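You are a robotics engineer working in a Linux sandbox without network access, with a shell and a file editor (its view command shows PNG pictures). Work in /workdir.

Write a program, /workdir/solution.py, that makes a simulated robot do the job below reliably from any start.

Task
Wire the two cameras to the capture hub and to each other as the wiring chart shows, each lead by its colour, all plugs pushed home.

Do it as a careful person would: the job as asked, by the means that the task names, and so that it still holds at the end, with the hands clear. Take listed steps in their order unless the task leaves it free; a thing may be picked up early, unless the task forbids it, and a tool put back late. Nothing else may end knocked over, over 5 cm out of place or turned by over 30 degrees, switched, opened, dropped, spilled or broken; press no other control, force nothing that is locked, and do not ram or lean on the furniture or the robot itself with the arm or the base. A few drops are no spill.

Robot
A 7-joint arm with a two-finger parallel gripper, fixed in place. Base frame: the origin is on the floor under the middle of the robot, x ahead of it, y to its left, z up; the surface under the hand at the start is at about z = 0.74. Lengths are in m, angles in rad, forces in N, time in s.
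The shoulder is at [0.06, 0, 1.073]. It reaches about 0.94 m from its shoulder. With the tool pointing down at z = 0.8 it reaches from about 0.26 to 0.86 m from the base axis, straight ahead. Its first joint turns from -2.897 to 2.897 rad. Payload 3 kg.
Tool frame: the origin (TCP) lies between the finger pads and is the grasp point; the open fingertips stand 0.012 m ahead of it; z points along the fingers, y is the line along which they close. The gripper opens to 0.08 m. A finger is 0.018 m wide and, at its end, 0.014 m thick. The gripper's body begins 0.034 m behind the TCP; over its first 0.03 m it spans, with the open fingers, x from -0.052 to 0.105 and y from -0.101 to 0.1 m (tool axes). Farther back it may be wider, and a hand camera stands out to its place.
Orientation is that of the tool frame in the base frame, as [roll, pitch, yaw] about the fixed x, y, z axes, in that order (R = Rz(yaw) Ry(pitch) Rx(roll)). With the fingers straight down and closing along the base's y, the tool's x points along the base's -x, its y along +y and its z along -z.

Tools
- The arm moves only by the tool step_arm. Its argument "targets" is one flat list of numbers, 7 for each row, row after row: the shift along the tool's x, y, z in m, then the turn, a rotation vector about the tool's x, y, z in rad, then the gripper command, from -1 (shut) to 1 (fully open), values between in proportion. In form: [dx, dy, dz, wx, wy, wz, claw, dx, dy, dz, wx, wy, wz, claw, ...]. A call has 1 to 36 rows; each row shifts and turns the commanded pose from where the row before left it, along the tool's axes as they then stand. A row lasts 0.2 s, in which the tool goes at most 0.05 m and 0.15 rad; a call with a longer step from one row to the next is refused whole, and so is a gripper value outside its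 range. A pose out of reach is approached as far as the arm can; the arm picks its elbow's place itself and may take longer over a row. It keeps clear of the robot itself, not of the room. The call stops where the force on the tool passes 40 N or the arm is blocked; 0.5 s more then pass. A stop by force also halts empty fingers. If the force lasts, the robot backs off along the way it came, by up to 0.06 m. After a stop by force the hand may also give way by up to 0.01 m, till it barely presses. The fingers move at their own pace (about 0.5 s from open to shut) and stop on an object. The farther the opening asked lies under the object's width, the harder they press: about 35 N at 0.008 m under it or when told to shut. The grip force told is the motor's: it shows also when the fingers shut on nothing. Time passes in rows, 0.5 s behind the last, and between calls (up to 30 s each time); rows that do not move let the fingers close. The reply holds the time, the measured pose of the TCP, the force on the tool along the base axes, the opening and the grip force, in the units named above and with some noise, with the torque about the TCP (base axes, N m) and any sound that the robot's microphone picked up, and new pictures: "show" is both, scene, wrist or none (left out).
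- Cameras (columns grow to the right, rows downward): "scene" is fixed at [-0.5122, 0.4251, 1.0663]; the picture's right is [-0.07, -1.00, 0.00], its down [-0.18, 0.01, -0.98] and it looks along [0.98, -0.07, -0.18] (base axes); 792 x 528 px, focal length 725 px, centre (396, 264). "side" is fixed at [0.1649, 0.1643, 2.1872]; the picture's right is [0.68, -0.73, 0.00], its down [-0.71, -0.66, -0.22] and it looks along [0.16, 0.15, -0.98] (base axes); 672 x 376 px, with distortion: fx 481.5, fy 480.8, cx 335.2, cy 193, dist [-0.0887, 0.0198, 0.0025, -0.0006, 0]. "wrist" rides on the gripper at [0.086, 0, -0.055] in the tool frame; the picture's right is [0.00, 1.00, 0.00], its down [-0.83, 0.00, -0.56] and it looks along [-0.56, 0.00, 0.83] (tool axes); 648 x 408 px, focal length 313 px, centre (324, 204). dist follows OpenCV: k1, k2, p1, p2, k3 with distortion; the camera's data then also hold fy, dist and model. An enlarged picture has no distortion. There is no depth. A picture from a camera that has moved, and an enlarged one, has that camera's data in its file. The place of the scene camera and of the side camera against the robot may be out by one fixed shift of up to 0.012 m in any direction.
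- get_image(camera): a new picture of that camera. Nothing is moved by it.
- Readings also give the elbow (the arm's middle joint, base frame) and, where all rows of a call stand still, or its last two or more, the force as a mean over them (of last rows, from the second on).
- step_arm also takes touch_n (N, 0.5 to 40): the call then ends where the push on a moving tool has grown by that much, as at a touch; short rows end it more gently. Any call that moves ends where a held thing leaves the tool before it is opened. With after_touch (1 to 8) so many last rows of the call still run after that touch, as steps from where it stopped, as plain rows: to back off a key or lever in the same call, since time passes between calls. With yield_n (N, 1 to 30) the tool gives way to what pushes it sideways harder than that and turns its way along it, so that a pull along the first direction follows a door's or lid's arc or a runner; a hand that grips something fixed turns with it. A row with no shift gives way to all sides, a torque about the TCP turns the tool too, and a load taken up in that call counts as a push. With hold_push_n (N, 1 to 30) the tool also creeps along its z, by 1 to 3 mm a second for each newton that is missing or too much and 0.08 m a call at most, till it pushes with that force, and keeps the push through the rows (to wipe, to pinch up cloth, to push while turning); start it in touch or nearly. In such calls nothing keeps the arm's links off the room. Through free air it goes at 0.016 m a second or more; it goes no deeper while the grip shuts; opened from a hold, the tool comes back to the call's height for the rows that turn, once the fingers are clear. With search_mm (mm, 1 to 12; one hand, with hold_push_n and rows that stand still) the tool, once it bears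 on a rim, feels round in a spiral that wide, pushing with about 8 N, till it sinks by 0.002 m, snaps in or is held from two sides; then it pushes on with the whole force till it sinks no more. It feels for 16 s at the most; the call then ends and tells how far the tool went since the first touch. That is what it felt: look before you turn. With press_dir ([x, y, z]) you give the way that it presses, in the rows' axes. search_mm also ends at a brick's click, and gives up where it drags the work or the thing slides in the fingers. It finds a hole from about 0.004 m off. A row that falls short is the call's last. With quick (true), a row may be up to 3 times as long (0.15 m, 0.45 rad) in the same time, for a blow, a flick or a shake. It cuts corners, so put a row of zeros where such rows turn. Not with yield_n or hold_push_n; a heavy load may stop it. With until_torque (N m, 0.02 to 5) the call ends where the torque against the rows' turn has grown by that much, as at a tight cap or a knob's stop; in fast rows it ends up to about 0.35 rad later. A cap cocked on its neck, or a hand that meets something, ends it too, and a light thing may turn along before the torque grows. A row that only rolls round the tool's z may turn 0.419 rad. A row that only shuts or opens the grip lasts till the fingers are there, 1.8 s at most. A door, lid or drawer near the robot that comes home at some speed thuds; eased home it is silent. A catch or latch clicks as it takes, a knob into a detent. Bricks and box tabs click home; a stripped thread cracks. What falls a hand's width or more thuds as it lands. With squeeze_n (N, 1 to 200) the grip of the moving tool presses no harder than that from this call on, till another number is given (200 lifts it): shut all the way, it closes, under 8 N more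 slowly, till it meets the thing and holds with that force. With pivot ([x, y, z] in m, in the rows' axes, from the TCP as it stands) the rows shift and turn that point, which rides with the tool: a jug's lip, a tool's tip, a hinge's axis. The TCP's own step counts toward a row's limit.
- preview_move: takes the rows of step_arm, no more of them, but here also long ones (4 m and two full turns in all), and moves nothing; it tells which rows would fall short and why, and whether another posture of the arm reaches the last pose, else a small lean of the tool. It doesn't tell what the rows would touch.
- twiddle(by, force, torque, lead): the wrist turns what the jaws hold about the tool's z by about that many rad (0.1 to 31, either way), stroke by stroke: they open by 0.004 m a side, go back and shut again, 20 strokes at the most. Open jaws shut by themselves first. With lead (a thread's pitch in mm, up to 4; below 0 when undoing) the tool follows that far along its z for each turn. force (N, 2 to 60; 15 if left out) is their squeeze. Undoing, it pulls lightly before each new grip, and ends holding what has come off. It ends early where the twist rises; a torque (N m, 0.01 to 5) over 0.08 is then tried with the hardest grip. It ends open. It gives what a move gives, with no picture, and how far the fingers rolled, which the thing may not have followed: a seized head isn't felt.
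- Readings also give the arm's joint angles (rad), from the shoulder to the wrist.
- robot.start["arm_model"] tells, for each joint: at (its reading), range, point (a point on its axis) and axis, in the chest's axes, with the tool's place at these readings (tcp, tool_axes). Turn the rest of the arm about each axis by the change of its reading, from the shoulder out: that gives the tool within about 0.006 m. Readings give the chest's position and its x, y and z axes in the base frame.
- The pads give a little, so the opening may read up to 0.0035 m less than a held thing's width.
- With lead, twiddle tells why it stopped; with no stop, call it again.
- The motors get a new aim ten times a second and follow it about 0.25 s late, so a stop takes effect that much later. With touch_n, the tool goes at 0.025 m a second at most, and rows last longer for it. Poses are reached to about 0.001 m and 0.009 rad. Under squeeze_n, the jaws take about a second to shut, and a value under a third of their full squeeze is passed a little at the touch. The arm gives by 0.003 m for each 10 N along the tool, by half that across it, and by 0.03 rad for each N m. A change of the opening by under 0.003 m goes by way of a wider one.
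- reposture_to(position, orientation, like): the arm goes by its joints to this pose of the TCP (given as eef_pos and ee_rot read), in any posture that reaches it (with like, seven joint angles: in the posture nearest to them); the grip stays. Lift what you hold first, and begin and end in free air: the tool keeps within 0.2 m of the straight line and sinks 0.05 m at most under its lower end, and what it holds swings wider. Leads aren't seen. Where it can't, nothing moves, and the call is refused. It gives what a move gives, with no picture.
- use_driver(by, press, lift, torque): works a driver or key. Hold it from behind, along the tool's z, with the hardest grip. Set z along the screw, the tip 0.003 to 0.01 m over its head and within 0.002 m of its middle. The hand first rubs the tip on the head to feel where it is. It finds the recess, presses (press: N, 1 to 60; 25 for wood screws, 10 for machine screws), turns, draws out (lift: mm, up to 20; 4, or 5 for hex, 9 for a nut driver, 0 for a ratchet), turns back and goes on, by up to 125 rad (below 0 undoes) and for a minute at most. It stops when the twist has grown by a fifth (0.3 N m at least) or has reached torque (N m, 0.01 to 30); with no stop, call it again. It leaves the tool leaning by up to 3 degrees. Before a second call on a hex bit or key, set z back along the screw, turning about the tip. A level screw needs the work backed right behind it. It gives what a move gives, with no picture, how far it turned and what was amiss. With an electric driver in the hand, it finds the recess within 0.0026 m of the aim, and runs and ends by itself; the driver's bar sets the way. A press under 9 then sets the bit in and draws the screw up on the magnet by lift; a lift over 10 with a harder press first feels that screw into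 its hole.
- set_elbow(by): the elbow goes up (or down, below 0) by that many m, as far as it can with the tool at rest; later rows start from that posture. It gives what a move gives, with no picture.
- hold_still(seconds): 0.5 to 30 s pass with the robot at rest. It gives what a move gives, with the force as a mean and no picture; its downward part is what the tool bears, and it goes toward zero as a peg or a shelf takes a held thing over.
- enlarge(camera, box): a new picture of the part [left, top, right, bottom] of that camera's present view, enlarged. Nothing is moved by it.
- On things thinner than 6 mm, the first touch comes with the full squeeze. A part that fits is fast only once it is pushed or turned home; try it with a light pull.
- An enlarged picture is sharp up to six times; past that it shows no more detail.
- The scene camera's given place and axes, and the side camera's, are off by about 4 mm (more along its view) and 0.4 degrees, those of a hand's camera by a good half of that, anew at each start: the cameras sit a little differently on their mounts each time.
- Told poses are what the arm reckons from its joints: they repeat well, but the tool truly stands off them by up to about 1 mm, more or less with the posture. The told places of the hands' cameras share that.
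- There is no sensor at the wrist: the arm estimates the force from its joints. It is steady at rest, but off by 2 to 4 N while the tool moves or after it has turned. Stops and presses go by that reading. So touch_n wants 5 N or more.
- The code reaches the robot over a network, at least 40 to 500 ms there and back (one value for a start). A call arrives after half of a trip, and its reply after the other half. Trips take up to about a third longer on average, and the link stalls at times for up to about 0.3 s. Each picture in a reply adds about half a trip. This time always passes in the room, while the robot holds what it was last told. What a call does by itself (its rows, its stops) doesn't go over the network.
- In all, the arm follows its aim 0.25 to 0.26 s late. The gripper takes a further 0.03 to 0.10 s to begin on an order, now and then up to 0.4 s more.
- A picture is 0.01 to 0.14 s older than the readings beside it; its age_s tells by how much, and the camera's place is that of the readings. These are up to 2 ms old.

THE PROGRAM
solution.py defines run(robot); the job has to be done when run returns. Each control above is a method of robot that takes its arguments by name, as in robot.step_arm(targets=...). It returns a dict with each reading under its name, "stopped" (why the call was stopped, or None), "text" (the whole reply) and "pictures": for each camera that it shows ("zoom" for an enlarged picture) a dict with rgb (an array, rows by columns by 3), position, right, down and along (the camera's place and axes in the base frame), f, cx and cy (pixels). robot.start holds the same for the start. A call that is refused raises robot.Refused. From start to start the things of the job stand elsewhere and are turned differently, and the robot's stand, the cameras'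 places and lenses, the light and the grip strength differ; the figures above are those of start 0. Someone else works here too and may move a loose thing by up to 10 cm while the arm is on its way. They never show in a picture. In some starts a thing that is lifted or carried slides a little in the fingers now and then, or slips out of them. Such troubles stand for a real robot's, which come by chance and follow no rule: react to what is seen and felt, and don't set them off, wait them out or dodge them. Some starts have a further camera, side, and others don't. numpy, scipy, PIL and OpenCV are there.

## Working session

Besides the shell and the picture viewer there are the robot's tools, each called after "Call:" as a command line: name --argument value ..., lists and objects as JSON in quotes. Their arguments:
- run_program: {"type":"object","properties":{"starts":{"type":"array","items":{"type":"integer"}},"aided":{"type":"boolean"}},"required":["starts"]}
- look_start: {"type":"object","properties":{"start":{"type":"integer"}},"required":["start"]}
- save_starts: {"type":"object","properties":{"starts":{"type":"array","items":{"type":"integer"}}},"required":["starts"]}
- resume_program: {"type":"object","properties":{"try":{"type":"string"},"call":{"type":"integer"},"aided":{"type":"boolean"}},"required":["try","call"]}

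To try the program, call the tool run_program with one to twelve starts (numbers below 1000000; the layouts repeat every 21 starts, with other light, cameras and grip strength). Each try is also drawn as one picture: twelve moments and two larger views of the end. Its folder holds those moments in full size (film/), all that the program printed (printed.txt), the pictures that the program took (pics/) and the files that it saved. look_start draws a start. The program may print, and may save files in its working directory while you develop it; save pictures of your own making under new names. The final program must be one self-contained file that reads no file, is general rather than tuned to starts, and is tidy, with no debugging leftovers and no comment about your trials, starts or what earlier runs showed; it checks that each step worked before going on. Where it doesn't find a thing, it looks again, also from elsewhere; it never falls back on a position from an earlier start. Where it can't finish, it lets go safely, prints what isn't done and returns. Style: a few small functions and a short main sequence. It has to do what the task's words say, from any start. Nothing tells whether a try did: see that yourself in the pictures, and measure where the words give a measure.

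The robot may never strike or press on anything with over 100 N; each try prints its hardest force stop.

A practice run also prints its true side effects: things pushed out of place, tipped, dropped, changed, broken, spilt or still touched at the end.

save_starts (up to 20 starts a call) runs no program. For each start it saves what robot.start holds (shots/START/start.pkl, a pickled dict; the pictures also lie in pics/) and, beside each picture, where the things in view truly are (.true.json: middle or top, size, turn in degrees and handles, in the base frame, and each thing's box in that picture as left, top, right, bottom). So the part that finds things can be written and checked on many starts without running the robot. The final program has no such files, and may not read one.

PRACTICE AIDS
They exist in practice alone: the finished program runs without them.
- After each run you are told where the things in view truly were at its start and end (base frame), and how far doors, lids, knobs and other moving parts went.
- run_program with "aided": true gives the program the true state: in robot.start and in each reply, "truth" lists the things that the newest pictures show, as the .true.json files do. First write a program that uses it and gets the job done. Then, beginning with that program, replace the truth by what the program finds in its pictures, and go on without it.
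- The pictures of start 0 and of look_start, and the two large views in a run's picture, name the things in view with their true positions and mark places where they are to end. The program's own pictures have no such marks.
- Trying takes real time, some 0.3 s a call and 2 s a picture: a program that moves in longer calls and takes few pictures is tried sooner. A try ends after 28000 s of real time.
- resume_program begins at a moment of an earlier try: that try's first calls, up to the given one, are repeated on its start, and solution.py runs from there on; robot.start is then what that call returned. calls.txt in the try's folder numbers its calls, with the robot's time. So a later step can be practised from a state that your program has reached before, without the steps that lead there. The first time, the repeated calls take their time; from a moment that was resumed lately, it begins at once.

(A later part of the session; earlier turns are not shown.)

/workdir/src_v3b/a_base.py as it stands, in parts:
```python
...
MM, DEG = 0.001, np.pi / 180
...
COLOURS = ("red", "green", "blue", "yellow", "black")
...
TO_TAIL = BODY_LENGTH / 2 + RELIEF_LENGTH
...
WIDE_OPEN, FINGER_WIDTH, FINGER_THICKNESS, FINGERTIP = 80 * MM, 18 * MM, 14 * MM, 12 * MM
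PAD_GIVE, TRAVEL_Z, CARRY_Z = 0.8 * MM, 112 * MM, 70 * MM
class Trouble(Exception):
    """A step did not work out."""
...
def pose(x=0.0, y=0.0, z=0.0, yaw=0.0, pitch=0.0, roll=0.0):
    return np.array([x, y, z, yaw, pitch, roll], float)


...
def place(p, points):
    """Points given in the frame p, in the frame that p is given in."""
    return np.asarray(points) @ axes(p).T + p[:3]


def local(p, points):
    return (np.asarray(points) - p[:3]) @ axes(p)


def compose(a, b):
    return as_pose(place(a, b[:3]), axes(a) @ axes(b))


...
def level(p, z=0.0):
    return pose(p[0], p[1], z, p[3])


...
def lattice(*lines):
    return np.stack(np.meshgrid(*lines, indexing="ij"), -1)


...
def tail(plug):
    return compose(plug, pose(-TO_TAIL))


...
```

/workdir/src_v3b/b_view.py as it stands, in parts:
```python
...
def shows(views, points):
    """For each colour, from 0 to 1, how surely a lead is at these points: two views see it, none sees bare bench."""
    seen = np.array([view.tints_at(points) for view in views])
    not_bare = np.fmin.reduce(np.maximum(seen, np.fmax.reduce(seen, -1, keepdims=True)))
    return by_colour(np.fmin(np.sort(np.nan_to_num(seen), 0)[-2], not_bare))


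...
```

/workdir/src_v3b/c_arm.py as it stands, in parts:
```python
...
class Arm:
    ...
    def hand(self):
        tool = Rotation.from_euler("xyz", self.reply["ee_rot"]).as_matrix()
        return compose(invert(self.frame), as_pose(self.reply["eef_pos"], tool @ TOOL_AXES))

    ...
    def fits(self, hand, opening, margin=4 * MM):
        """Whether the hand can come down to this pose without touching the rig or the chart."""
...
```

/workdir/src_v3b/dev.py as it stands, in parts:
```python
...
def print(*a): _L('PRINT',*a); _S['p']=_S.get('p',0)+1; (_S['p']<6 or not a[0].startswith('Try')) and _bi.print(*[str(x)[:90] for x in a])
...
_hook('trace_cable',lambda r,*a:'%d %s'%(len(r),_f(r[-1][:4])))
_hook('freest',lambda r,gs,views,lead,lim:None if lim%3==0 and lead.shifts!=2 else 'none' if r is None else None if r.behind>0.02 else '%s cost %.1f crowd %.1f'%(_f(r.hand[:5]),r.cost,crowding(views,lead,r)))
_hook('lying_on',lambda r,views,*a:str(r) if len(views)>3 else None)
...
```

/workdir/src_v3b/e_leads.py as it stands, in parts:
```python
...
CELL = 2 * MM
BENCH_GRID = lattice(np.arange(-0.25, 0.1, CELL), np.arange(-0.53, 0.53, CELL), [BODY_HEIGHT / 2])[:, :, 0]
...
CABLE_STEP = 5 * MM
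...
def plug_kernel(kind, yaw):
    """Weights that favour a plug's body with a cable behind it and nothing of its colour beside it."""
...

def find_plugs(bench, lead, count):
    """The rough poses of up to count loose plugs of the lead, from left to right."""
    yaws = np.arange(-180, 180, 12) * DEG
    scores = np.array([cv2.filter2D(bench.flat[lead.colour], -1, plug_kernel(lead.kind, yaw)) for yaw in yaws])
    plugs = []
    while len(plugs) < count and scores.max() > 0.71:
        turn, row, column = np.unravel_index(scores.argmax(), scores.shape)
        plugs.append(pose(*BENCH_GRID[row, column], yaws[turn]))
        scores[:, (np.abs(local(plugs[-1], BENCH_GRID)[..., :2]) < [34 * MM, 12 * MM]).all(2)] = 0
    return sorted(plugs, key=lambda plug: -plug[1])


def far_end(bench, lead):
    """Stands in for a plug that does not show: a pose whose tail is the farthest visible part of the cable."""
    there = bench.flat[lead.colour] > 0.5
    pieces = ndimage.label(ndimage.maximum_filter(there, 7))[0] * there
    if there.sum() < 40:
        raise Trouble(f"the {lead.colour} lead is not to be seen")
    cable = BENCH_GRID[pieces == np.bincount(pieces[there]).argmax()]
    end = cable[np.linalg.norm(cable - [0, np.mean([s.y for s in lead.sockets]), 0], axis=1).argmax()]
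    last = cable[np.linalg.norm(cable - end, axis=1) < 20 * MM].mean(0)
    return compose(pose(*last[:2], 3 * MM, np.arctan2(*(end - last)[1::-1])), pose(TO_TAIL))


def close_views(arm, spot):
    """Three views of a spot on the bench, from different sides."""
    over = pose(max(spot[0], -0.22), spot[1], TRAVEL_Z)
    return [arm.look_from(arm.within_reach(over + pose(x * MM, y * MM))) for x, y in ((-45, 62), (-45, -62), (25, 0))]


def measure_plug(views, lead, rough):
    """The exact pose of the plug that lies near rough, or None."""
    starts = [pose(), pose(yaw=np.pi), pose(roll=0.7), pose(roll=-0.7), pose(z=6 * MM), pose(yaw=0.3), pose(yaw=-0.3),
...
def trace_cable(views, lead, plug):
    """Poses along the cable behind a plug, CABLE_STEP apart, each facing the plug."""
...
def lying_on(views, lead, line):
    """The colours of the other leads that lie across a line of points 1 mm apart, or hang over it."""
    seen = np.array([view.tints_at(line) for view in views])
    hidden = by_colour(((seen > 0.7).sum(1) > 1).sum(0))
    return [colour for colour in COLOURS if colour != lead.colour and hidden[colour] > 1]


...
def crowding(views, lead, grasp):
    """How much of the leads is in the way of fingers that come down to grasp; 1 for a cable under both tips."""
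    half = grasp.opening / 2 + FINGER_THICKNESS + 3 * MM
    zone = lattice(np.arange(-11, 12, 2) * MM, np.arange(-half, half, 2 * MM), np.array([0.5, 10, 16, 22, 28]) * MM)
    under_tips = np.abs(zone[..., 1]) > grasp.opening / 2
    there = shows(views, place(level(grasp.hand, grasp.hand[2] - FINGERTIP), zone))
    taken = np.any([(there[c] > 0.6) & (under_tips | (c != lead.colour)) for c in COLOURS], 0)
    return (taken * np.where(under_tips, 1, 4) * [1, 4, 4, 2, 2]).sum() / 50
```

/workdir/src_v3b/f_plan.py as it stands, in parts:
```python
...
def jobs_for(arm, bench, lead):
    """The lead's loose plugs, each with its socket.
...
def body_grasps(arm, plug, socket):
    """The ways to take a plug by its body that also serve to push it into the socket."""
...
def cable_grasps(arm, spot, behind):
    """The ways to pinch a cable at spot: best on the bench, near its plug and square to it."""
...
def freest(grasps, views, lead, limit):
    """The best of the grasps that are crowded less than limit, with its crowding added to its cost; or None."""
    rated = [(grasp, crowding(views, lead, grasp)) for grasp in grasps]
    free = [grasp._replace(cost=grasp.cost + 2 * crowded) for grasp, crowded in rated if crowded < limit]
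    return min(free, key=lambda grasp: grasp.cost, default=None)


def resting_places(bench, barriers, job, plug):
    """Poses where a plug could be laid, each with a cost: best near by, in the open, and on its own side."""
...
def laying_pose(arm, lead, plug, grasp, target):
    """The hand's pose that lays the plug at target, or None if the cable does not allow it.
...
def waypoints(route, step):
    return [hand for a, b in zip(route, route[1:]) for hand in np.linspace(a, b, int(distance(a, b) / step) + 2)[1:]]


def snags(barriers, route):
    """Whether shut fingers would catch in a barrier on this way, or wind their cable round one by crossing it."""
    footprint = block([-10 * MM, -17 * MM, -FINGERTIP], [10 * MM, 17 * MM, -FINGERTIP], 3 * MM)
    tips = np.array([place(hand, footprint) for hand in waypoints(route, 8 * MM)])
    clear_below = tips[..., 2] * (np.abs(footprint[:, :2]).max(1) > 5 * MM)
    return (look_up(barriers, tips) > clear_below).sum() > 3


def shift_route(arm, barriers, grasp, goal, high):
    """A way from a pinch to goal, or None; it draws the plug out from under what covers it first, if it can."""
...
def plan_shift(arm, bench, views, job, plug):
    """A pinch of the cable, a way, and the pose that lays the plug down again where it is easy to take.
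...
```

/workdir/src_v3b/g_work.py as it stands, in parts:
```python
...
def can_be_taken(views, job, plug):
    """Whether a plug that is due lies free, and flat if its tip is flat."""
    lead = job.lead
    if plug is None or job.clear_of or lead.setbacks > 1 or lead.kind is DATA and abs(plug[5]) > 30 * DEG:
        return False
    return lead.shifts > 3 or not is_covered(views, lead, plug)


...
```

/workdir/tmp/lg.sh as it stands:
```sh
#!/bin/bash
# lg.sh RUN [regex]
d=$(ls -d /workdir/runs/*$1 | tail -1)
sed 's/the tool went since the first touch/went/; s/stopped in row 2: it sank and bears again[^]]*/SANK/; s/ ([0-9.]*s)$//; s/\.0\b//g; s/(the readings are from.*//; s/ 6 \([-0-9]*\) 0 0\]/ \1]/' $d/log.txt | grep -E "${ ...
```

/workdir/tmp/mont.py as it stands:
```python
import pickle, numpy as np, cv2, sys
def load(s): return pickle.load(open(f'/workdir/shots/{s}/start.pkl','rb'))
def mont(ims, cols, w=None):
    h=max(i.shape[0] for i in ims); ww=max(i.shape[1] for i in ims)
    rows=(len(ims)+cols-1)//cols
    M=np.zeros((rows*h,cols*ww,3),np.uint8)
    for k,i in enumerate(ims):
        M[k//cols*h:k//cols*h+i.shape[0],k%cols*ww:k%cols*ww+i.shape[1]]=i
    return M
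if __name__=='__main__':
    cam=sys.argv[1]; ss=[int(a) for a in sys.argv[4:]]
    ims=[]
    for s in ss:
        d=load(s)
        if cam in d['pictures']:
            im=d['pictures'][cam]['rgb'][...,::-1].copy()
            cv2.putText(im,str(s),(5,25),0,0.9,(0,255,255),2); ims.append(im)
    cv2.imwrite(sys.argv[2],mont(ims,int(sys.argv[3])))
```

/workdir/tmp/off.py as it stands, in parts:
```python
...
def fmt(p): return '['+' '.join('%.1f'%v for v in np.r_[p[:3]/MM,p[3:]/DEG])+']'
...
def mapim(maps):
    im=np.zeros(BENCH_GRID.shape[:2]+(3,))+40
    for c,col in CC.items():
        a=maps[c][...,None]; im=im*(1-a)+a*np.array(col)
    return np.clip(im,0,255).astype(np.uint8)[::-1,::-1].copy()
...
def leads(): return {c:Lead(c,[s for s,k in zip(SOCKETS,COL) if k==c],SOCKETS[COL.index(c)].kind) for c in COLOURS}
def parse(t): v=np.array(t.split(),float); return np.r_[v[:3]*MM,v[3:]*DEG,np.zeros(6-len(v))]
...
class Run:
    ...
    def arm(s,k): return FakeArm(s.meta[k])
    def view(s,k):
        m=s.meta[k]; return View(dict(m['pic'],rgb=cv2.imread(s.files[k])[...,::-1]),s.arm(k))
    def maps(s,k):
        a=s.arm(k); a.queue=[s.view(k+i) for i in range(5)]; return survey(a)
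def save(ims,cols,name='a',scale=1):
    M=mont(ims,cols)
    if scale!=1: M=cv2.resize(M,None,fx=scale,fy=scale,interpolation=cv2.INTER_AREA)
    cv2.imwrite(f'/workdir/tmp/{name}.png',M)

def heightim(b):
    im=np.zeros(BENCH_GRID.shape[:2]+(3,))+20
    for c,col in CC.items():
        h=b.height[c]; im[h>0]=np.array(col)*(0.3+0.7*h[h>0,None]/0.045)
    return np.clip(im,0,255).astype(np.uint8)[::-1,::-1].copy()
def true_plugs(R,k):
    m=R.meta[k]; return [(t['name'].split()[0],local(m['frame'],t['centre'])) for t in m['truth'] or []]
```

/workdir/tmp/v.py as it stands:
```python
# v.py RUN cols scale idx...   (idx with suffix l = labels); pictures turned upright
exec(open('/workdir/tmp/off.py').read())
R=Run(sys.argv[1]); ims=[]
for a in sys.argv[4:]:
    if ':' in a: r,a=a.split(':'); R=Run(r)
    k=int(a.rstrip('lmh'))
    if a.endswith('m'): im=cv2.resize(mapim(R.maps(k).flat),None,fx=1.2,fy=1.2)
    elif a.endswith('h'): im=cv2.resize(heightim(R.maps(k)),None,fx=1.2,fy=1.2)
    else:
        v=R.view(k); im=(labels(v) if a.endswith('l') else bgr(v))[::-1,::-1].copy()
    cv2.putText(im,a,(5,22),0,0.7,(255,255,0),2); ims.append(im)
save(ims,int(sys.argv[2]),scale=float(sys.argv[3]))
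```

```bash
cd /workdir && tmp/lg.sh 021_start117 'next_job|freest|plan_shift|TROUBLE|DROP|push_home|loose_seats|pop|far_end|measure_plug' | sed -n 20,110p
```

```text
 215.3 c140 v52 plan_shift [-79.4 165.3 13.5 0 -0] open 19 behind 50 cost 1.5 crowd 0 n5 z30 -> [-150 200 15 0]
 242.7 c157 v57 next_job >>> blue [-100 198 6 0] -> 4 
 252.5 c163 v60 measure_plug [-99.4 199.2 6.2 1 0.5 -1.8] q 0.94 ERR [0.8 0.3 0.2 -0] tilt 90
 252.5 c163 v60 freest [-102.4 199.1 14.8 1 -0] cost -0.8 crowd 0
 270.7 c172 v61 push_home True off [0.8 0.4 0.3 0.1 1.7]
 285.7 c184 v66 next_job >>> blue [-140 170 6 48] -> 1 
 296.9 c190 v69 measure_plug [-141.1 169.6 6.3 48.8 0.7 -2.6] q 0.94 ERR [1 0.7 0.3 -0.2] tilt 90
 296.9 c190 v69 freest [-143.7 166.6 15.7 48.8 -6] cost 0 crowd 0.2
 316.8 c199 v70 push_home True off [0.3 0.4 0.4 0.2 1.2]
 331.4 c211 v75 next_job >>> green [-188 -70 6 12] -> 5 
 340.5 c217 v78 measure_plug [-189.1 -69 6.6 16 1.7 0.4] q 0.86 ERR [0.8 -0.1 0.6 -0] tilt 90
 340.5 c217 v78 freest [-191.9 -69.9 15.2 16 -0] cost -0.8 crowd 0
 358.6 c226 v79 push_home True off [0.3 0.4 0.4 -0.3 2.3]
 373.8 c238 v84 next_job >>> green [-148 -168 6 -48] -> 8 
 382.9 c244 v87 measure_plug [-148.4 -170.2 6.4 -52 1.5 1.8] q 0.90 ERR [1.3 0.4 0.4 0.9] tilt 90
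 382.9 c244 v87 freest [-152.7 -164.7 17.6 -52 -0] cost 3.3 crowd 1.4
 402.4 c253 v88 push_home True off [0.5 -0.1 0.7 0.1 2.2]
 417.2 c265 v93 next_job >>> red [-150 326 6 36] -> 3 
 424.8 c271 v96 measure_plug [-151.1 325.2 6.1 33 1.2 -4.1] q 0.97 ERR [0.9 -0.5 0.1 -1] tilt 90
 424.8 c271 v96 freest [-153.6 323.6 14.7 33 -0] cost -0.8 crowd 0
 444.9 c280 v97 push_home True off [0.6 0.4 0.9 -0.3 2]
 459.9 c292 v102 next_job >>> red [-218 218 6 96] -> 0 
 471.2 c298 v105 measure_plug [-218.8 218.1 6.4 95 1.4 -7.6] q 0.94 ERR [1.4 -0.3 0.4 -1] tilt 90
 471.2 c298 v105 freest [-218.5 214.2 15.9 95 -6] cost 1.5 crowd 0.8
 485.6 c303 v105 DROP carry red [-147 212.8 79.7 9.8 -0.8 0.2]
 503.5 c317 v110 next_job >>> red [-122 214 6 48] -> 0 
 513 c323 v113 measure_plug [-123.2 216.1 6 53.9 0.7 -4.1] q 0.95 ERR [1.2 -0.2 -0 -0.1] tilt 90
 513 c323 v113 freest [-129.5 207.5 17.2 53.9 -24] cost 1.7 crowd 0
 525.2 c328 v113 DROP carry red [-134 210.6 84.1 27.8 -12.3 0]
 544.1 c342 v118 next_job >>> red [-64 190 6 24] -> 0 
 554.2 c348 v121 measure_plug [-66.4 187.4 6.3 23.6 2.1 -4.6] q 0.83 ERR [0.6 0.2 0.3 -1.4] tilt 90
 554.2 c348 v121 freest none
 560.1 c354 v124 plan_shift [-102.4 170 13.5 30 -0] open 15 behind 40 cost 2.3 crowd 0.5 n4 z85 -> [-137 204.9 15 25.7]
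 578.2 c361 v124    step [-137.3 205 111.9 25.8 0.2 0.3] w 13.8 F [ 0.4 -2.4 -2.8] ['heard: pop']
 584.3 c367 v127 loose_seats [2, 3, 4, 5, 8, 9] loose []
 597 c377 v132 next_job >>> blue [-16 154 6 -12] -> 1 
 604.9 c383 v135 measure_plug [-16.6 156.6 7 -6 1.8 -2.4] q 0.74 ERR [0.2 0.1 1 -0.1] tilt 90
 604.9 c383 v135 freest none
 611.2 c389 v138 plan_shift [-76.3 161.6 13.5 0 -0] open 16 behind 60 cost 1.7 crowd 0 n5 z30 -> [-145 120.5 15 42.1]
 640.9 c406 v143 next_job >>> red [-130 174 6 48] -> 0 CLEAR
 650.5 c412 v146 measure_plug [-130.3 173.6 6.4 45.4 1.1 -4.8] q 0.96 ERR [-0.2 -0.3 0.4 -0.6] tilt 90
 650.5 c412 v146 freest none
 656.4 c418 v149 plan_shift [-157.2 144.1 13.5 45 -0] open 17 behind 40 cost 1.6 crowd 0.1 n4 z30 -> [-209.6 153.2 15 45.7]
 684.3 c435 v154 next_job >>> blue [-96 158 6 24] -> 1 
 693.9 c441 v157 measure_plug [-97.3 156.9 6.1 23.6 1 -1.5] q 0.96 ERR [1.5 0.2 0.1 -0.5] tilt 90
 693.9 c441 v157 freest [-104.6 153.8 15.5 23.6 -6] cost 0.4 crowd 0.1
 712.3 c450 v158 push_home True off [0.4 0.7 0.2 -0.2 1.9]
 726.7 c462 v163 next_job >>> red [-190 180 6 72] -> 0 
 736.2 c468 v166 measure_plug [-191 184.3 6.3 75.1 1.4 -6.6] q 0.97 ERR [0.8 -0.2 0.3 -0.9] tilt 90
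 736.2 c468 v166 freest [-192.2 179.6 16.5 75.1 -12] cost 1.3 crowd 0.6
 751.3 c475 v167 DROP before 0 [-121.1 213.2 80.3 0.3 -2.3 0]
 768.9 c489 v172 next_job >>> red [-54 188 6 12] -> 0 
 778.8 c495 v175 measure_plug [-57.6 188.3 6.8 15.6 0.4 -3.6] q 0.90 ERR [0.2 0.5 0.8 0.5] tilt 90
 778.8 c495 v175 freest [-67.1 185.7 17.6 15.6 -18] cost 1.2 crowd 0
 790 c500 v175    step [-139.9 212.5 83.1 -0.1 0.1 -0.2] w 12.2 F [-0.5 -0.8 -0.9] ['heard: pop']
 797.9 c504 v176 push_home True off [0 0.9 1.1 -0.2 2.1]
 806.4 c512 v179 loose_seats [0, 2, 3, 4, 5, 8, 9] loose [4]
 833.4 c525 v182 loose_seats [0, 2, 3, 4, 5, 8, 9] loose []
 846.4 c535 v187 next_job >>> blue [12 226 6 12] -> 1 
 854.9 c541 v190 measure_plug [9.7 227.2 6.3 16.2 1.5 2.4] q 0.66 ERR [1 -0.2 0.3 -0.8] tilt 90
 854.9 c541 v190 freest none
 861.7 c547 v193 plan_shift [-43.3 213.5 22.6 0 -24] open 21 behind 50 cost 4.3 crowd 0.6 n4 z85 -> [-142.4 205.1 17.6 37.9]
 872.6 c551 v193    step [-43 214.2 87.6 0.1 -24.1 -0.1] w 6.7 F [-0.6 -0.1  0.2] ['heard: pop', 'stopped in row 7: the force on the tool passed its limit at 40 N 
 882.1 c559 v196 loose_seats [2, 3, 4, 5, 8, 9] loose []
 895.2 c569 v201 next_job >>> blue None -> 1 
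 895.2 c569 v201 far_end [-171.5 156.7 3 166.4 -0 0]
 903.4 c575 v204 freest none
 908.8 c581 v207 plan_shift TROUBLE there is no way to shift the blue plug
 922.5 c592 v212 next_job >>> blue None -> 1 
 922.5 c592 v212 far_end [-148.9 82.6 3 130.7 -0 0]
 931.7 c598 v215 freest none
 937.2 c604 v218 plan_shift TROUBLE there is no way to shift the blue plug
 954.4 c615 v223 next_job >>> blue None -> 1 
 954.4 c615 v223 far_end [-172.3 153.3 3 170.8 -0 0]
 964.3 c621 v226 freest none
 969.8 c627 v229 plan_shift TROUBLE there is no way to shift the blue plug
 983 c638 v234 next_job >>> blue None -> 1 
 983 c638 v234 far_end [-174.7 146.2 3 179.4 -0 0]
 992.2 c644 v237 freest none
 997.5 c650 v240 plan_shift TROUBLE there is no way to shift the blue plug
1019.1 c661 v245 next_job >>> blue None -> 1 
1019.1 c661 v245 far_end [-149.5 83 3 130.9 -0 0]
1028.5 c667 v248 freest none
1033.8 c673 v251 plan_shift TROUBLE there is no way to shift the blue plug
1047.3 c684 v256 next_job >>> blue None -> 1 
1047.3 c684 v256 far_end [-174.3 150.5 3 167.6 -0 0]
1057.2 c690 v259 freest none
1062.7 c696 v262 plan_shift TROUBLE there is no way to shift the blue plug
1075.8 c707 v267 next_job >>> blue None -> 1 
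1075.8 c707 v267 far_end [-171.7 157.4 3 164.7 -0 0]
1085.6 c713 v270 freest none
```

```bash
cd /workdir && cat > tmp/t11.py <<'EOF'
# crowding per height layer for logged body grasps
exec(open('/workdir/tmp/off.py').read())
import re
H=np.array([0.5,10,16,22,28,34,40,46])
def layers(views, lead, hand, opening):
    half = opening / 2 + FINGER_THICKNESS + 3 * MM
    zone = lattice(np.arange(-11, 12, 2) * MM, np.arange(-half, half, 2 * MM), H * MM)
    under_tips = np.abs(zone[..., 1]) > opening / 2
    there = shows(views, place(level(hand, hand[2] - FINGERTIP), zone))
    taken = np.any([(there[c] > 0.6) & (under_tips | (c != lead.colour)) for c in COLOURS], 0)
    return (taken * np.where(under_tips, 1, 4)).sum((0,1)) / 50
out=[]
for d in sorted(glob.glob('/workdir/runs/02[01]_*')+glob.glob('/workdir/runs/019_*')):
    name=os.path.basename(d); R=Run(name); L=leads(); lines=open(d+'/log.txt').read().split('\n'); col=None
    for i,l in enumerate(lines):
        m=re.search(r'next_job >>> (\w+)',l)
        if m: col=m[1]
        m=re.search(r'v(\d+) freest \[(.*?)\] cost (\S+) crowd (\S+)',l)
        if not m: continue
        k=int(m[1]); hand=parse(m[2]); views=[R.view(j) for j in range(k-3,k)]
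        nxt=''.join(lines[i+1:i+14]).split('>>>')[0]
        y=layers(views,L[col],hand,L[col].kind.width+10*MM)
        out.append((name,k,col,hand,y,'pop' in nxt))
        if y[5:].sum()>0.1 or 'pop' in nxt: print(name,k,col,fmt(hand[:5]),m[4],y,'POP' if 'pop' in nxt else '',flush=True)
print(len(out))
EOF
time python tmp/t11.py
```

```text
019_start42 56 yellow [-148.0 177.7 14.6 64.4 -0.0] 1.7 [0.12 0.04 0.   0.04 0.2  0.1  0.1  0.24] 
019_start42 103 green [-150.2 -231.2 14.5 -70.7 -0.0] 1.0 [0.   0.   0.   0.24 0.28 0.14 0.   0.  ] 
019_start44 74 blue [-168.2 52.5 14.5 -42.6 -0.0] 0.0 [0.   0.   0.   0.   0.   0.   0.   0.16] 
019_start46 97 green [-162.0 -180.2 14.5 -59.8 -0.0] 0.5 [0.   0.   0.   0.08 0.14 0.   0.06 0.1 ] 
019_start48 150 black [-162.5 -187.8 14.5 -70.1 -0.0] 0.7 [0.   0.   0.   0.2  0.14 0.   0.02 0.1 ] 
019_start49 52 blue [-198.8 191.3 14.7 78.2 -0.0] 1.0 [0.   0.   0.   0.22 0.3  0.18 0.   0.  ] 
019_start62 125 green [-156.8 -236.0 14.5 -73.3 -0.0] 1.1 [0.   0.   0.   0.24 0.32 0.14 0.   0.  ] 
019_start62 145 red [-158.7 93.0 15.0 -20.4 -0.0] 0.2 [0.   0.02 0.   0.   0.08 0.16 0.   0.08] 
020_start68 70 green [-162.2 -183.2 14.5 -61.7 -0.0] 0.3 [0.   0.   0.   0.   0.14 0.14 0.16 0.18] 
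020_start73 75 blue [-159.7 71.6 14.5 -45.9 -0.0] 0.0 [0.   0.   0.   0.   0.   0.   0.08 0.16] 
020_start77 92 green [-115.7 -221.9 14.7 -53.8 -0.0] 0.3 [0.   0.   0.   0.   0.14 0.16 0.08 0.04] 
020_start82 92 green [-172.3 -192.9 14.7 -66.8 -0.0] 1.0 [0.   0.   0.   0.22 0.26 0.08 0.14 0.1 ] 
020_start87 81 green [-106.8 -222.7 14.9 -50.1 -0.0] 0.4 [0.   0.   0.   0.   0.2  0.34 0.3  0.2 ] 
020_start95 150 black [-154.0 -192.6 15.4 -70.9 -6.0] 0.5 [0.   0.   0.02 0.2  0.02 0.14 0.14 0.04] 
021_start105 64 yellow [-150.7 178.9 14.9 63.9 -0.0] 0.6 [0.06 0.02 0.   0.   0.22 0.06 0.2  0.64] 
021_start105 140 green [-66.3 -180.2 15.7 -28.8 -0.0] 0.8 [0.   0.   0.   0.08 0.3  0.4  0.38 0.06] 
021_start107 100 green [-170.9 -227.1 14.5 -76.6 -0.0] 1.1 [0.   0.   0.   0.22 0.32 0.14 0.   0.  ] 
021_start107 108 green [-114.3 -214.6 14.8 -56.2 -0.0] 1.2 [0.   0.   0.   0.16 0.46 0.34 0.18 0.1 ] 
021_start109 77 green [-103.7 -259.7 14.6 -3.3 -0.0] 0.7 [0.14 0.08 0.04 0.   0.1  0.14 0.04 0.  ] 
021_start109 105 green [-160.6 -182.8 14.5 -59.0 -0.0] 0.3 [0.   0.   0.   0.   0.14 0.06 0.08 0.14] 
021_start111 112 red [-100.5 190.6 15.2 14.1 -0.0] 0.3 [0.08 0.   0.   0.   0.12 0.28 0.04 0.  ] 
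021_start113 82 blue [-125.4 225.6 14.8 60.4 -0.0] 0.9 [0.08 0.   0.06 0.18 0.16 0.14 0.   0.  ] 
021_start113 100 green [-116.2 -223.5 14.8 -53.9 -0.0] 0.3 [0.   0.   0.   0.   0.16 0.08 0.04 0.04] 
021_start113 469 green [-82.1 -39.3 14.9 11.7 -0.0] 0.0 [0.   0.   0.   0.   0.   0.04 0.3  0.22] 
021_start117 175 red [-67.1 185.7 17.6 15.6 -18.0] 0.0 [0.   0.   0.   0.   0.   0.08 1.36 0.16] POP
320
real	1m25.619s
user	1m22.766s
sys	0m2.136s
```

```bash
cd /workdir && python tmp/v.py 021_start117 3 0.8 118 119 120 121 122 123 113m 113h
```

```text
(no output)
```

View /workdir/tmp/a.png

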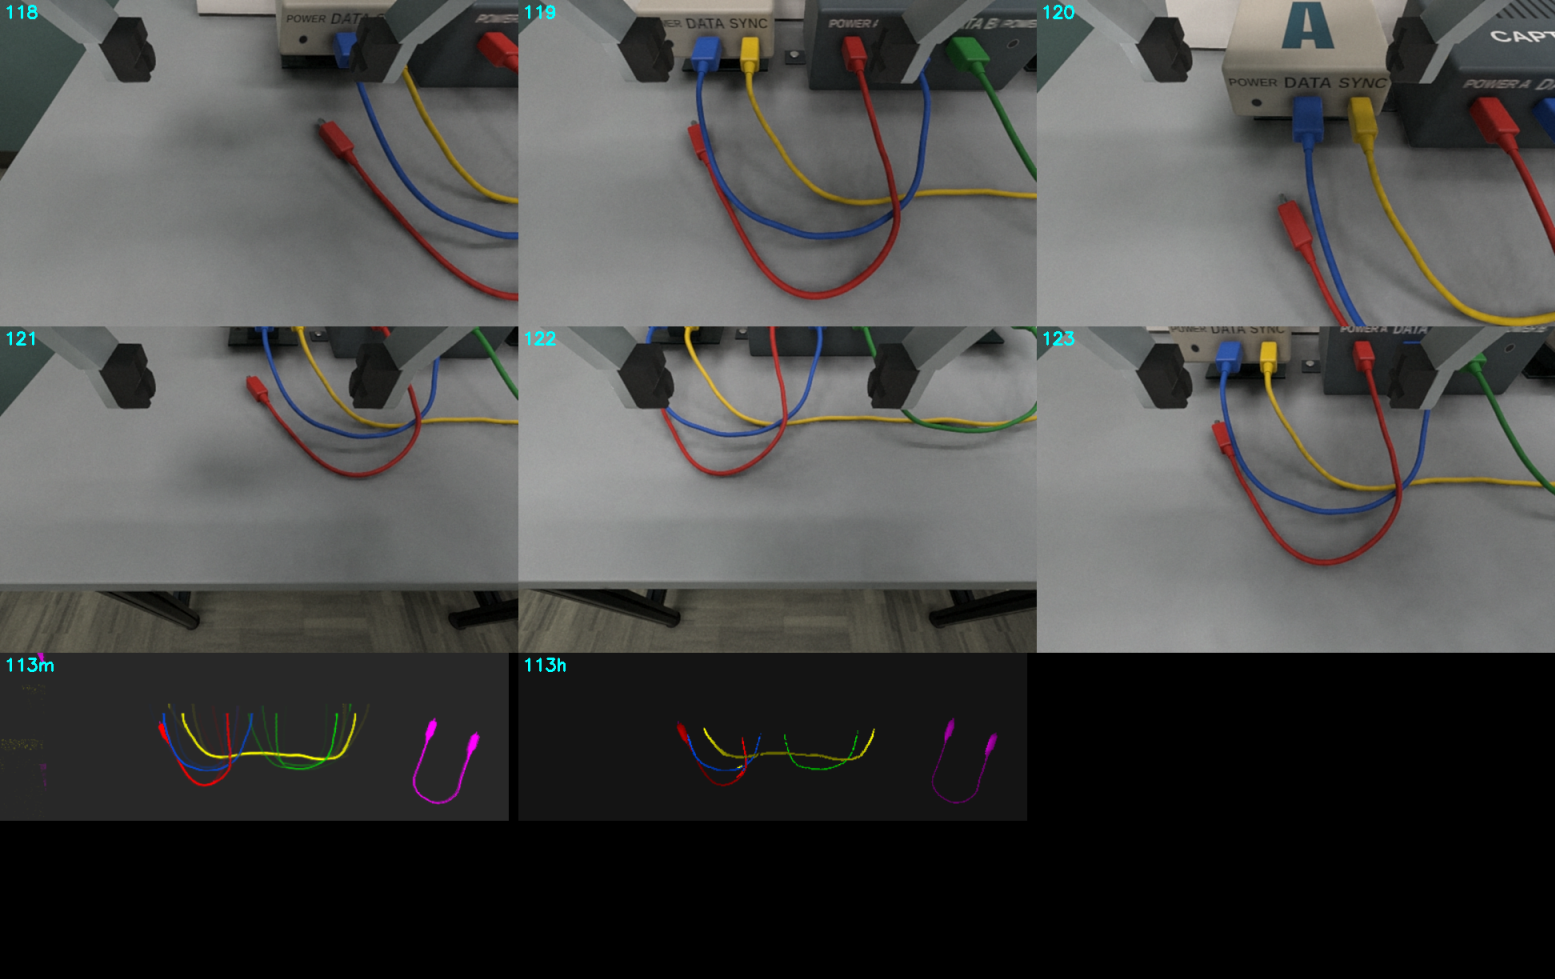

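```bash
cd /workdir && python - <<'EOF'
import re
p='src/e_leads.py'; s=open(p).read()
old=s[s.index('def find_plugs'):s.index('def close_views')]
new='''def find_plugs(bench, lead, count):
    """The rough poses of up to count loose plugs of the lead, from left to right; other leads may hide a part."""
    yaws, own = np.arange(-180, 180, 12) * DEG, bench.flat[lead.colour]
    hidden = np.minimum(sum(bench.flat.values()) - own, 1 - own)
    scores = np.array([cv2.filter2D(own, -1, k) + np.minimum(0.7 * cv2.filter2D(hidden, -1, np.maximum(k, 0)), 0.3)
                       for k in (plug_kernel(lead.kind, yaw) for yaw in yaws)])
    plugs = []
    while len(plugs) < count and scores.max() > 0.74 - 0.07 * (lead.setbacks % 6):
        turn, row, column = np.unravel_index(scores.argmax(), scores.shape)
        plugs.append(pose(*BENCH_GRID[row, column], yaws[turn]))
        scores[:, (np.abs(local(plugs[-1], BENCH_GRID)[..., :2]) < [34 * MM, 12 * MM]).all(2)] = 0
    return sorted(plugs, key=lambda plug: -plug[1])


def far_end(bench, job):
    """Stands in for a plug that does not show: a pose whose tail is the last visible part of its cable."""
    there = bench.flat[job.lead.colour] > 0.5
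    if there.sum() < 40:
        raise Trouble(f"the {job.lead.colour} lead is not to be seen")
    pieces = ndimage.label(ndimage.maximum_filter(there, 9))[0]
    band = pieces == np.bincount(pieces[there]).argmax()
    from_mate = np.where(band, np.linalg.norm(BENCH_GRID - [0, job.mate_y, 0], axis=2), np.inf)
    reached, steps = from_mate == from_mate.min(), np.zeros(band.shape)
    for _ in range(300):
        steps += band & ~reached
        reached = ndimage.binary_dilation(reached, np.ones((3, 3)), mask=band)
    cable, steps = BENCH_GRID[band & there], steps[band & there]
    end, last = cable[steps > steps.max() - 3].mean(0), cable[steps > steps.max() - 12].mean(0)
    return compose(pose(*last[:2], 3 * MM, np.arctan2(*(end - last)[1::-1])), pose(TO_TAIL))


'''
s=s.replace(old,new)
old=s[s.index('    half = grasp.opening / 2 + FINGER_THICKNESS'):]
new='''    half = grasp.opening / 2 + FINGER_THICKNESS + 3 * MM
    zone = lattice(np.arange(-11, 12, 2) * MM, np.arange(-half, half, 2 * MM), np.r_[0.5, 10:47:6] * MM)
    under_tips = np.abs(zone[..., 1]) > grasp.opening / 2
    there = shows(views, place(level(grasp.hand, grasp.hand[2] - FINGERTIP), zone))
    taken = np.any([(there[c] > 0.6) & (under_tips | (c != lead.colour)) for c in COLOURS], 0)
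    return (taken * np.where(under_tips, [1, 4, 4, 2, 2, 1, 1, 1], [4, 16, 16, 8, 8, 8, 8, 8])).sum() / 50
'''
s=s.replace(old,new); open(p,'w').write(s)
p='src/f_plan.py'; s=open(p).read()
old='''    clear_below = tips[..., 2] * (np.abs(footprint[:, :2]).max(1) > 5 * MM)
'''
new='''    pushed_aside = (np.abs(local(route[0], tips)[..., :2]) < [12 * MM, 19 * MM]).all(2)
    clear_below = np.where(pushed_aside, TRAVEL_Z, tips[..., 2]) * (np.abs(footprint[:, :2]).max(1) > 5 * MM)
'''
assert old in s; s=s.replace(old,new); open(p,'w').write(s)
p='src/g_work.py'; s=open(p).read()
s=s.replace('far_end(bench, lead)','far_end(bench, job)'); open(p,'w').write(s)
EOF
cat > tmp/t12.py <<'EOF'
# t12.py RUN:k(first close view idx):colour[:setbacks] ... dry-run of do_job's decisions
exec(open('/workdir/tmp/off.py').read())
import time
ims=[]
def px(p): return (int((0.53-p[1])/CELL*1.5),int((0.1-p[0])/CELL*1.5))
for a in sys.argv[1:]:
    name,k,c,*sb=a.split(':'); k=int(k); R=Run(name); lead=leads()[c]; lead.setbacks=int(sb[0]) if sb else 0
    b=R.maps(k-5); arm=R.arm(k); views=[R.view(j) for j in range(k,k+3)]; im=cv2.resize(mapim(b.flat),None,fx=1.5,fy=1.5)
    job=jobs_for(arm,b,lead)[0]; fe=far_end(b,job)
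    cv2.arrowedLine(im,px(tail(fe)),px(fe),(255,255,0),1)
    T=[p for n,p in true_plugs(R,k-1) if n==c]
    print(a,'job',job.plug is not None and fmt(job.plug[:4]),'far',fmt(fe[:4]),'true',[np.round(p/MM) for p in T])
    plug=None if job.plug is None else measure_plug(views,lead,job.plug)
    if plug is not None:
        cv2.circle(im,px(plug),9,(255,255,255))
        g=freest(body_grasps(arm,plug,job.socket) if can_be_taken(views,job,plug) else [],views,lead,2)
        print('   plug',fmt(plug),'body',g and (fmt(g.hand[:5]),g.cost))
        try:
            t=time.time(); views+=[R.view(j) for j in range(k+3,k+6) if abs(R.meta[j]['hand'][2]-TRAVEL_Z)<0.005 and R.meta[j]['opening']>0.07]
            g,route,goal=plan_shift(arm,b,views,job,plug)
            print('   shift',fmt(g.hand[:5]),'%.0f'%(g.behind/MM),'crowd %.1f'%crowding(views,lead,g),len(route),'z%.0f'%(route[-2][2]/MM),fmt(goal[:4]),'%.1fs'%(time.time()-t))
            cv2.polylines(im,[np.array([px(p) for p in route]+[px(place(goal,[0.012,0,0]))])],False,(255,255,255),1); cv2.circle(im,px(g.hand),3,(255,255,255))
        except Trouble as e: print('   ',e)
    im=im[20:].copy(); cv2.putText(im,a,(2,14),0,0.5,(255,255,0),1); ims.append(im)
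save(ims,2)
EOF
tmp/lg.sh 021_start106 'next_job' | tail -n +14 | head -14; tmp/lg.sh 021_start113 'next_job' | tail -n +8 | head -8
python tmp/t12.py 021_start117:118:red 021_start117:172:red 021_start117:187:blue 021_start117:201:blue 021_start117:201:blue:2 021_start117:212:blue:1
```

```text
 577.5 c377 v136 next_job >>> blue [-144 194 6 60] -> 1 
 621.5 c404 v145 next_job >>> green [-206 -238 6 48] -> 5 
 663.7 c431 v154 next_job >>> green [-124 -178 6 -36] -> 8 
 706.7 c460 v165 next_job >>> green [-168 -204 6 -72] -> 8 
 750.8 c487 v174 next_job >>> red [-134 324 6 -12] -> 3 
 791.2 c514 v183 next_job >>> red [-198 210 6 84] -> 0 
 837.2 c541 v192 next_job >>> black [-78 -346 6 -12] -> 6 
 878.1 c568 v201 next_job >>> black [-182 -246 6 -84] -> 7 
 917.4 c593 v209 next_job >>> black None -> 7 
 944.5 c616 v220 next_job >>> black None -> 7 
 971.1 c639 v231 next_job >>> black None -> 7 
 997.4 c662 v242 next_job >>> black None -> 7 
1024.7 c685 v253 next_job >>> black None -> 7 
1052.2 c708 v264 next_job >>> black None -> 7 
 340 c215 v79 next_job >>> blue [-124 228 6 60] -> 1 
 388.6 c242 v88 next_job >>> green [-178 -74 6 36] -> 5 
 432.7 c269 v97 next_job >>> green [-116 -226 6 -60] -> 8 
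 472.6 c294 v105 next_job >>> green None -> 8 
 501.6 c317 v116 next_job >>> green None -> 8 
 530 c340 v127 next_job >>> green None -> 8 
 560.4 c363 v138 next_job >>> green None -> 8 
 589.5 c386 v149 next_job >>> green None -> 8 
021_start117:118:red job [-62.0 190.0 6.0 24.0] far [-121.6 161.5 3.0 34.6] true [array([-67., 187.,   6.]), array([-16.,  66.,  51.])]
   plug [-66.3 187.4 6.3 23.4 2.7 -4.6] body None
   shift [-145.4 144.9 13.5 30.0 -0.0] 90 crowd 2.4 5 z30 [-163.6 156.7 15.0 49.3] 1.9s
021_start117:172:red job [-54.0 188.0 6.0 12.0] far [-26.7 194.5 3.0 11.2] true [array([-58., 188.,   6.]), array([-16.,  66.,  50.])]
   plug [-57.6 188.3 6.8 15.6 0.4 -3.6] body None
   shift [-114.1 168.5 13.5 0.0 -0.0] 60 crowd 2.9 4 z30 [-119.7 96.1 15.0 10.7] 2.4s
021_start117:187:blue job [12.0 226.0 6.0 12.0] far [41.6 234.6 3.0 16.0] true [array([  8., 227.,   6.]), array([-16.,  23.,  51.])]
   plug [9.7 227.2 6.3 16.2 1.5 2.4] body None
   shift [-43.3 213.5 22.6 0.0 -24.0] 50 crowd 2.2 4 z85 [-142.4 205.1 17.6 37.9] 1.5s
021_start117:201:blue job False far [-107.6 178.3 3.0 26.7] true [array([-31., 202.,   6.]), array([-16.,  23.,  51.])]
021_start117:201:blue:2 job [-30.0 204.0 6.0 -156.0] far [-107.6 178.3 3.0 26.7] true [array([-31., 202.,   6.]), array([-16.,  23.,  51.])]
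   plug [-29.7 202.2 6.8 17.7 1.4 5.9] body None
    there is no way to shift the blue plug
021_start117:212:blue:1 job False far [-109.9 178.1 3.0 28.2] true [array([-31., 202.,   6.]), array([-16.,  23.,  51.])]
```

View /workdir/tmp/a.png

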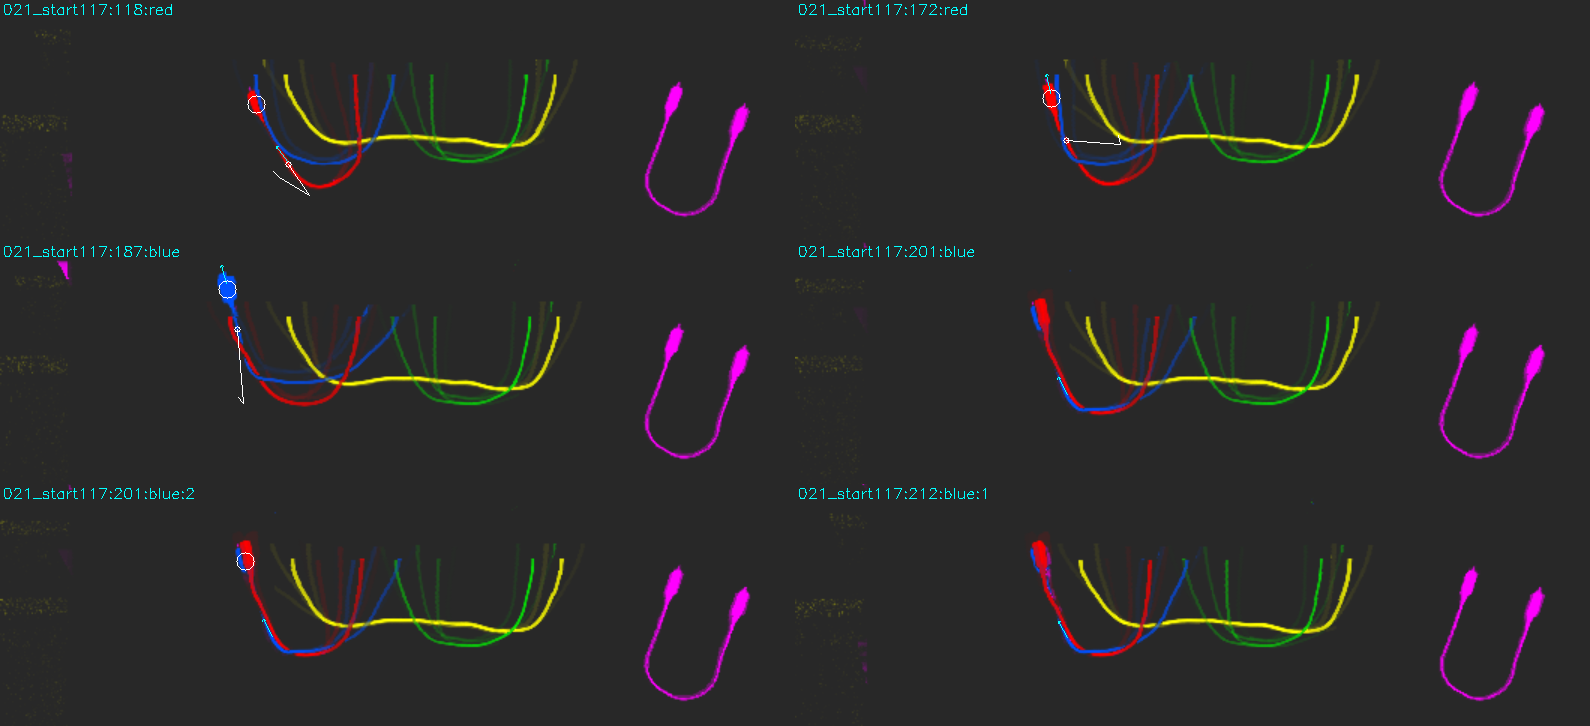

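```bash
cd /workdir && grep -h plan_shift runs/01[89]_*/log.txt runs/020_*/log.txt | grep -oE 'crowd [0-9.]+ n[0-9] z[0-9]+|TROUBLE' | awk '{print ($2>1?"crowd>1":"free"),$4}' | sort | uniq -c
cat > tmp/t13.py <<'EOF'
exec(open('/workdir/tmp/off.py').read())
from collections import Counter
ims=[]
for a in sys.argv[1:]:
    name,k,c,*sb=a.split(':'); k=int(k); R=Run(name); lead=leads()[c]; lead.setbacks=int(sb[0]) if sb else 0
    bench=R.maps(k-5); arm=R.arm(k); views=[R.view(j) for j in range(k,k+3)]
    job=jobs_for(arm,bench,lead)[0]; plug=measure_plug(views,lead,job.plug); print(a,fmt(plug))
    views+=[R.view(j) for j in range(k+3,k+6) if abs(R.meta[j]['hand'][2]-TRAVEL_Z)<0.005 and R.meta[j]['opening']>0.07]
    path=trace_cable(views,lead,plug)
    fixed=[*arm.seated.values(), *lying_on(views, lead, [p[:3] for p in waypoints([plug, *path], 1 * MM)])]
    barriers = np.max([bench.height[c] * (c in fixed and c != lead.colour) for c in COLOURS], 0)
    ims.append(cv2.resize(heightim(bench)[20:,100:330],None,fx=3,fy=3,interpolation=0))
    T=sorted(resting_places(bench,barriers,job,plug),key=lambda t:t[0])
    for j in range(3,len(path),2):
        g=freest(cable_grasps(arm, path[j], TO_TAIL + j * CABLE_STEP), views, lead, 30)
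        if not g: continue
        why=Counter(); best=None
        for cost,t in T:
            goal=laying_pose(arm,lead,plug,g,t)
            if goal is None: why['len']+=1; continue
            r=shift_route(arm,barriers,g,goal,False)
            if not r: why['snag']+=1; continue
            if not(arm.fits(goal,30*MM) and any(body_grasps(arm,t,job.socket))): why['fit']+=1; continue
            best=(cost,t); break
        print('  %3.0f'%(g.behind/MM),fmt(g.hand[:4]),'cost %.1f crowd %.1f'%(g.cost,crowding(views,lead,g)),best and '%.1f %s'%(best[0],fmt(best[1][:4])),dict(why))
save(ims,2)
EOF
python tmp/t13.py 021_start117:118:red 021_start117:172:red
```

```text
     76 free z30
      1 free z31
      1 free z33
021_start117:118:red [-66.3 187.4 6.3 23.4 2.7 -4.6]
   40 [-102.6 170.6 13.5 30.0] cost 8.4 crowd 3.5 1.1 [-100.0 220.0 6.0 0.0] {'snag': 1}
   50 [-111.0 165.2 13.5 15.0] cost 7.5 crowd 2.9 None {'snag': 710, 'len': 640}
   60 [-119.6 160.3 13.5 30.0] cost 9.5 crowd 3.8 None {'snag': 591, 'len': 759}
   70 [-128.6 155.7 13.5 15.0] cost 10.6 crowd 4.2 0.9 [-100.0 220.0 6.0 20.0] {}
   80 [-137.0 150.3 13.5 30.0] cost 8.7 crowd 3.2 1.2 [-100.0 220.0 6.0 40.0] {'len': 3}
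   90 [-145.4 144.9 13.5 30.0] cost 7.3 crowd 2.4 1.2 [-100.0 220.0 6.0 40.0] {'len': 3}
  100 [-153.7 139.4 13.5 30.0] cost 5.6 crowd 1.4 7.1 [-100.0 160.0 6.0 40.0] {'len': 869, 'snag': 1}
  110 [-161.4 133.0 13.5 0.0] cost 4.4 crowd 0.0 None {'len': 1331, 'snag': 11, 'fit': 8}
  120 [-167.8 125.3 13.5 15.0] cost 5.0 crowd 0.2 9.1 [-100.0 160.0 6.0 60.0] {'len': 978, 'snag': 1}
  130 [-173.1 116.9 13.5 60.0] cost 4.2 crowd 0.2 None {'len': 1345, 'snag': 4, 'fit': 1}
  140 [-176.2 107.4 13.5 75.0] cost 4.2 crowd 0.0 None {'len': 1349, 'snag': 1}
  150 [-176.8 97.4 13.5 -90.0] cost 4.4 crowd 0.0 None {'len': 1350}
  160 [-174.9 87.6 13.5 -75.0] cost 4.8 crowd 0.1 None {'len': 1350}
  170 [-170.7 78.6 15.0 -45.0] cost 5.9 crowd 0.5 None {'len': 1350}
  180 [-164.5 70.8 18.0 0.0] cost 7.0 crowd 0.1 None {'len': 1350}
  190 [-156.9 64.2 20.0 15.0] cost 9.3 crowd 0.7 None {'len': 1350}
  200 [-148.7 58.6 22.0 -30.0] cost 13.5 crowd 3.7 None {'len': 1350}
  210 [-139.5 54.7 26.0 -45.0] cost 12.0 crowd 2.2 None {'len': 1350}
  220 [-129.7 53.1 30.0 0.0] cost 13.0 crowd 2.9 None {'len': 1350}
021_start117:172:red [-57.6 188.3 6.8 15.6 0.4 -3.6]
   40 [-96.0 177.0 13.5 0.0] cost 4.1 crowd 1.3 None {'snag': 788, 'len': 535}
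   50 [-105.1 173.0 13.5 30.0] cost 7.3 crowd 2.9 None {'snag': 704, 'len': 619}
   60 [-114.1 168.5 13.5 15.0] cost 7.9 crowd 3.0 6.9 [-60.0 100.0 6.0 0.0] {'snag': 184, 'len': 622, 'fit': 2}
   70 [-122.6 163.2 13.5 30.0] cost 7.4 crowd 2.7 9.2 [-60.0 140.0 6.0 -20.0] {'snag': 236, 'len': 716, 'fit': 4}
   80 [-131.1 157.9 13.5 30.0] cost 9.6 crowd 3.6 None {'snag': 388, 'len': 926, 'fit': 9}
   90 [-139.5 152.6 13.5 30.0] cost 27.5 crowd 12.4 None {'len': 1016, 'snag': 307}
  100 [-148.0 147.3 13.5 30.0] cost 35.1 crowd 16.1 8.3 [-100.0 140.0 6.0 40.0] {'len': 884, 'fit': 1, 'snag': 2}
  110 [-156.1 141.5 13.5 45.0] cost 26.4 crowd 11.6 None {'len': 1305, 'fit': 9, 'snag': 9}
  120 [-163.4 134.6 13.5 0.0] cost 12.8 crowd 3.8 7.9 [-100.0 160.0 6.0 60.0] {'len': 853}
  130 [-168.8 126.2 13.5 15.0] cost 5.5 crowd 0.0 None {'len': 1320, 'snag': 2, 'fit': 1}
  140 [-173.5 117.5 13.5 30.0] cost 5.5 crowd 0.0 None {'len': 1323}
  150 [-173.3 107.6 13.5 -75.0] cost 4.3 crowd 0.0 None {'len': 1323}
```

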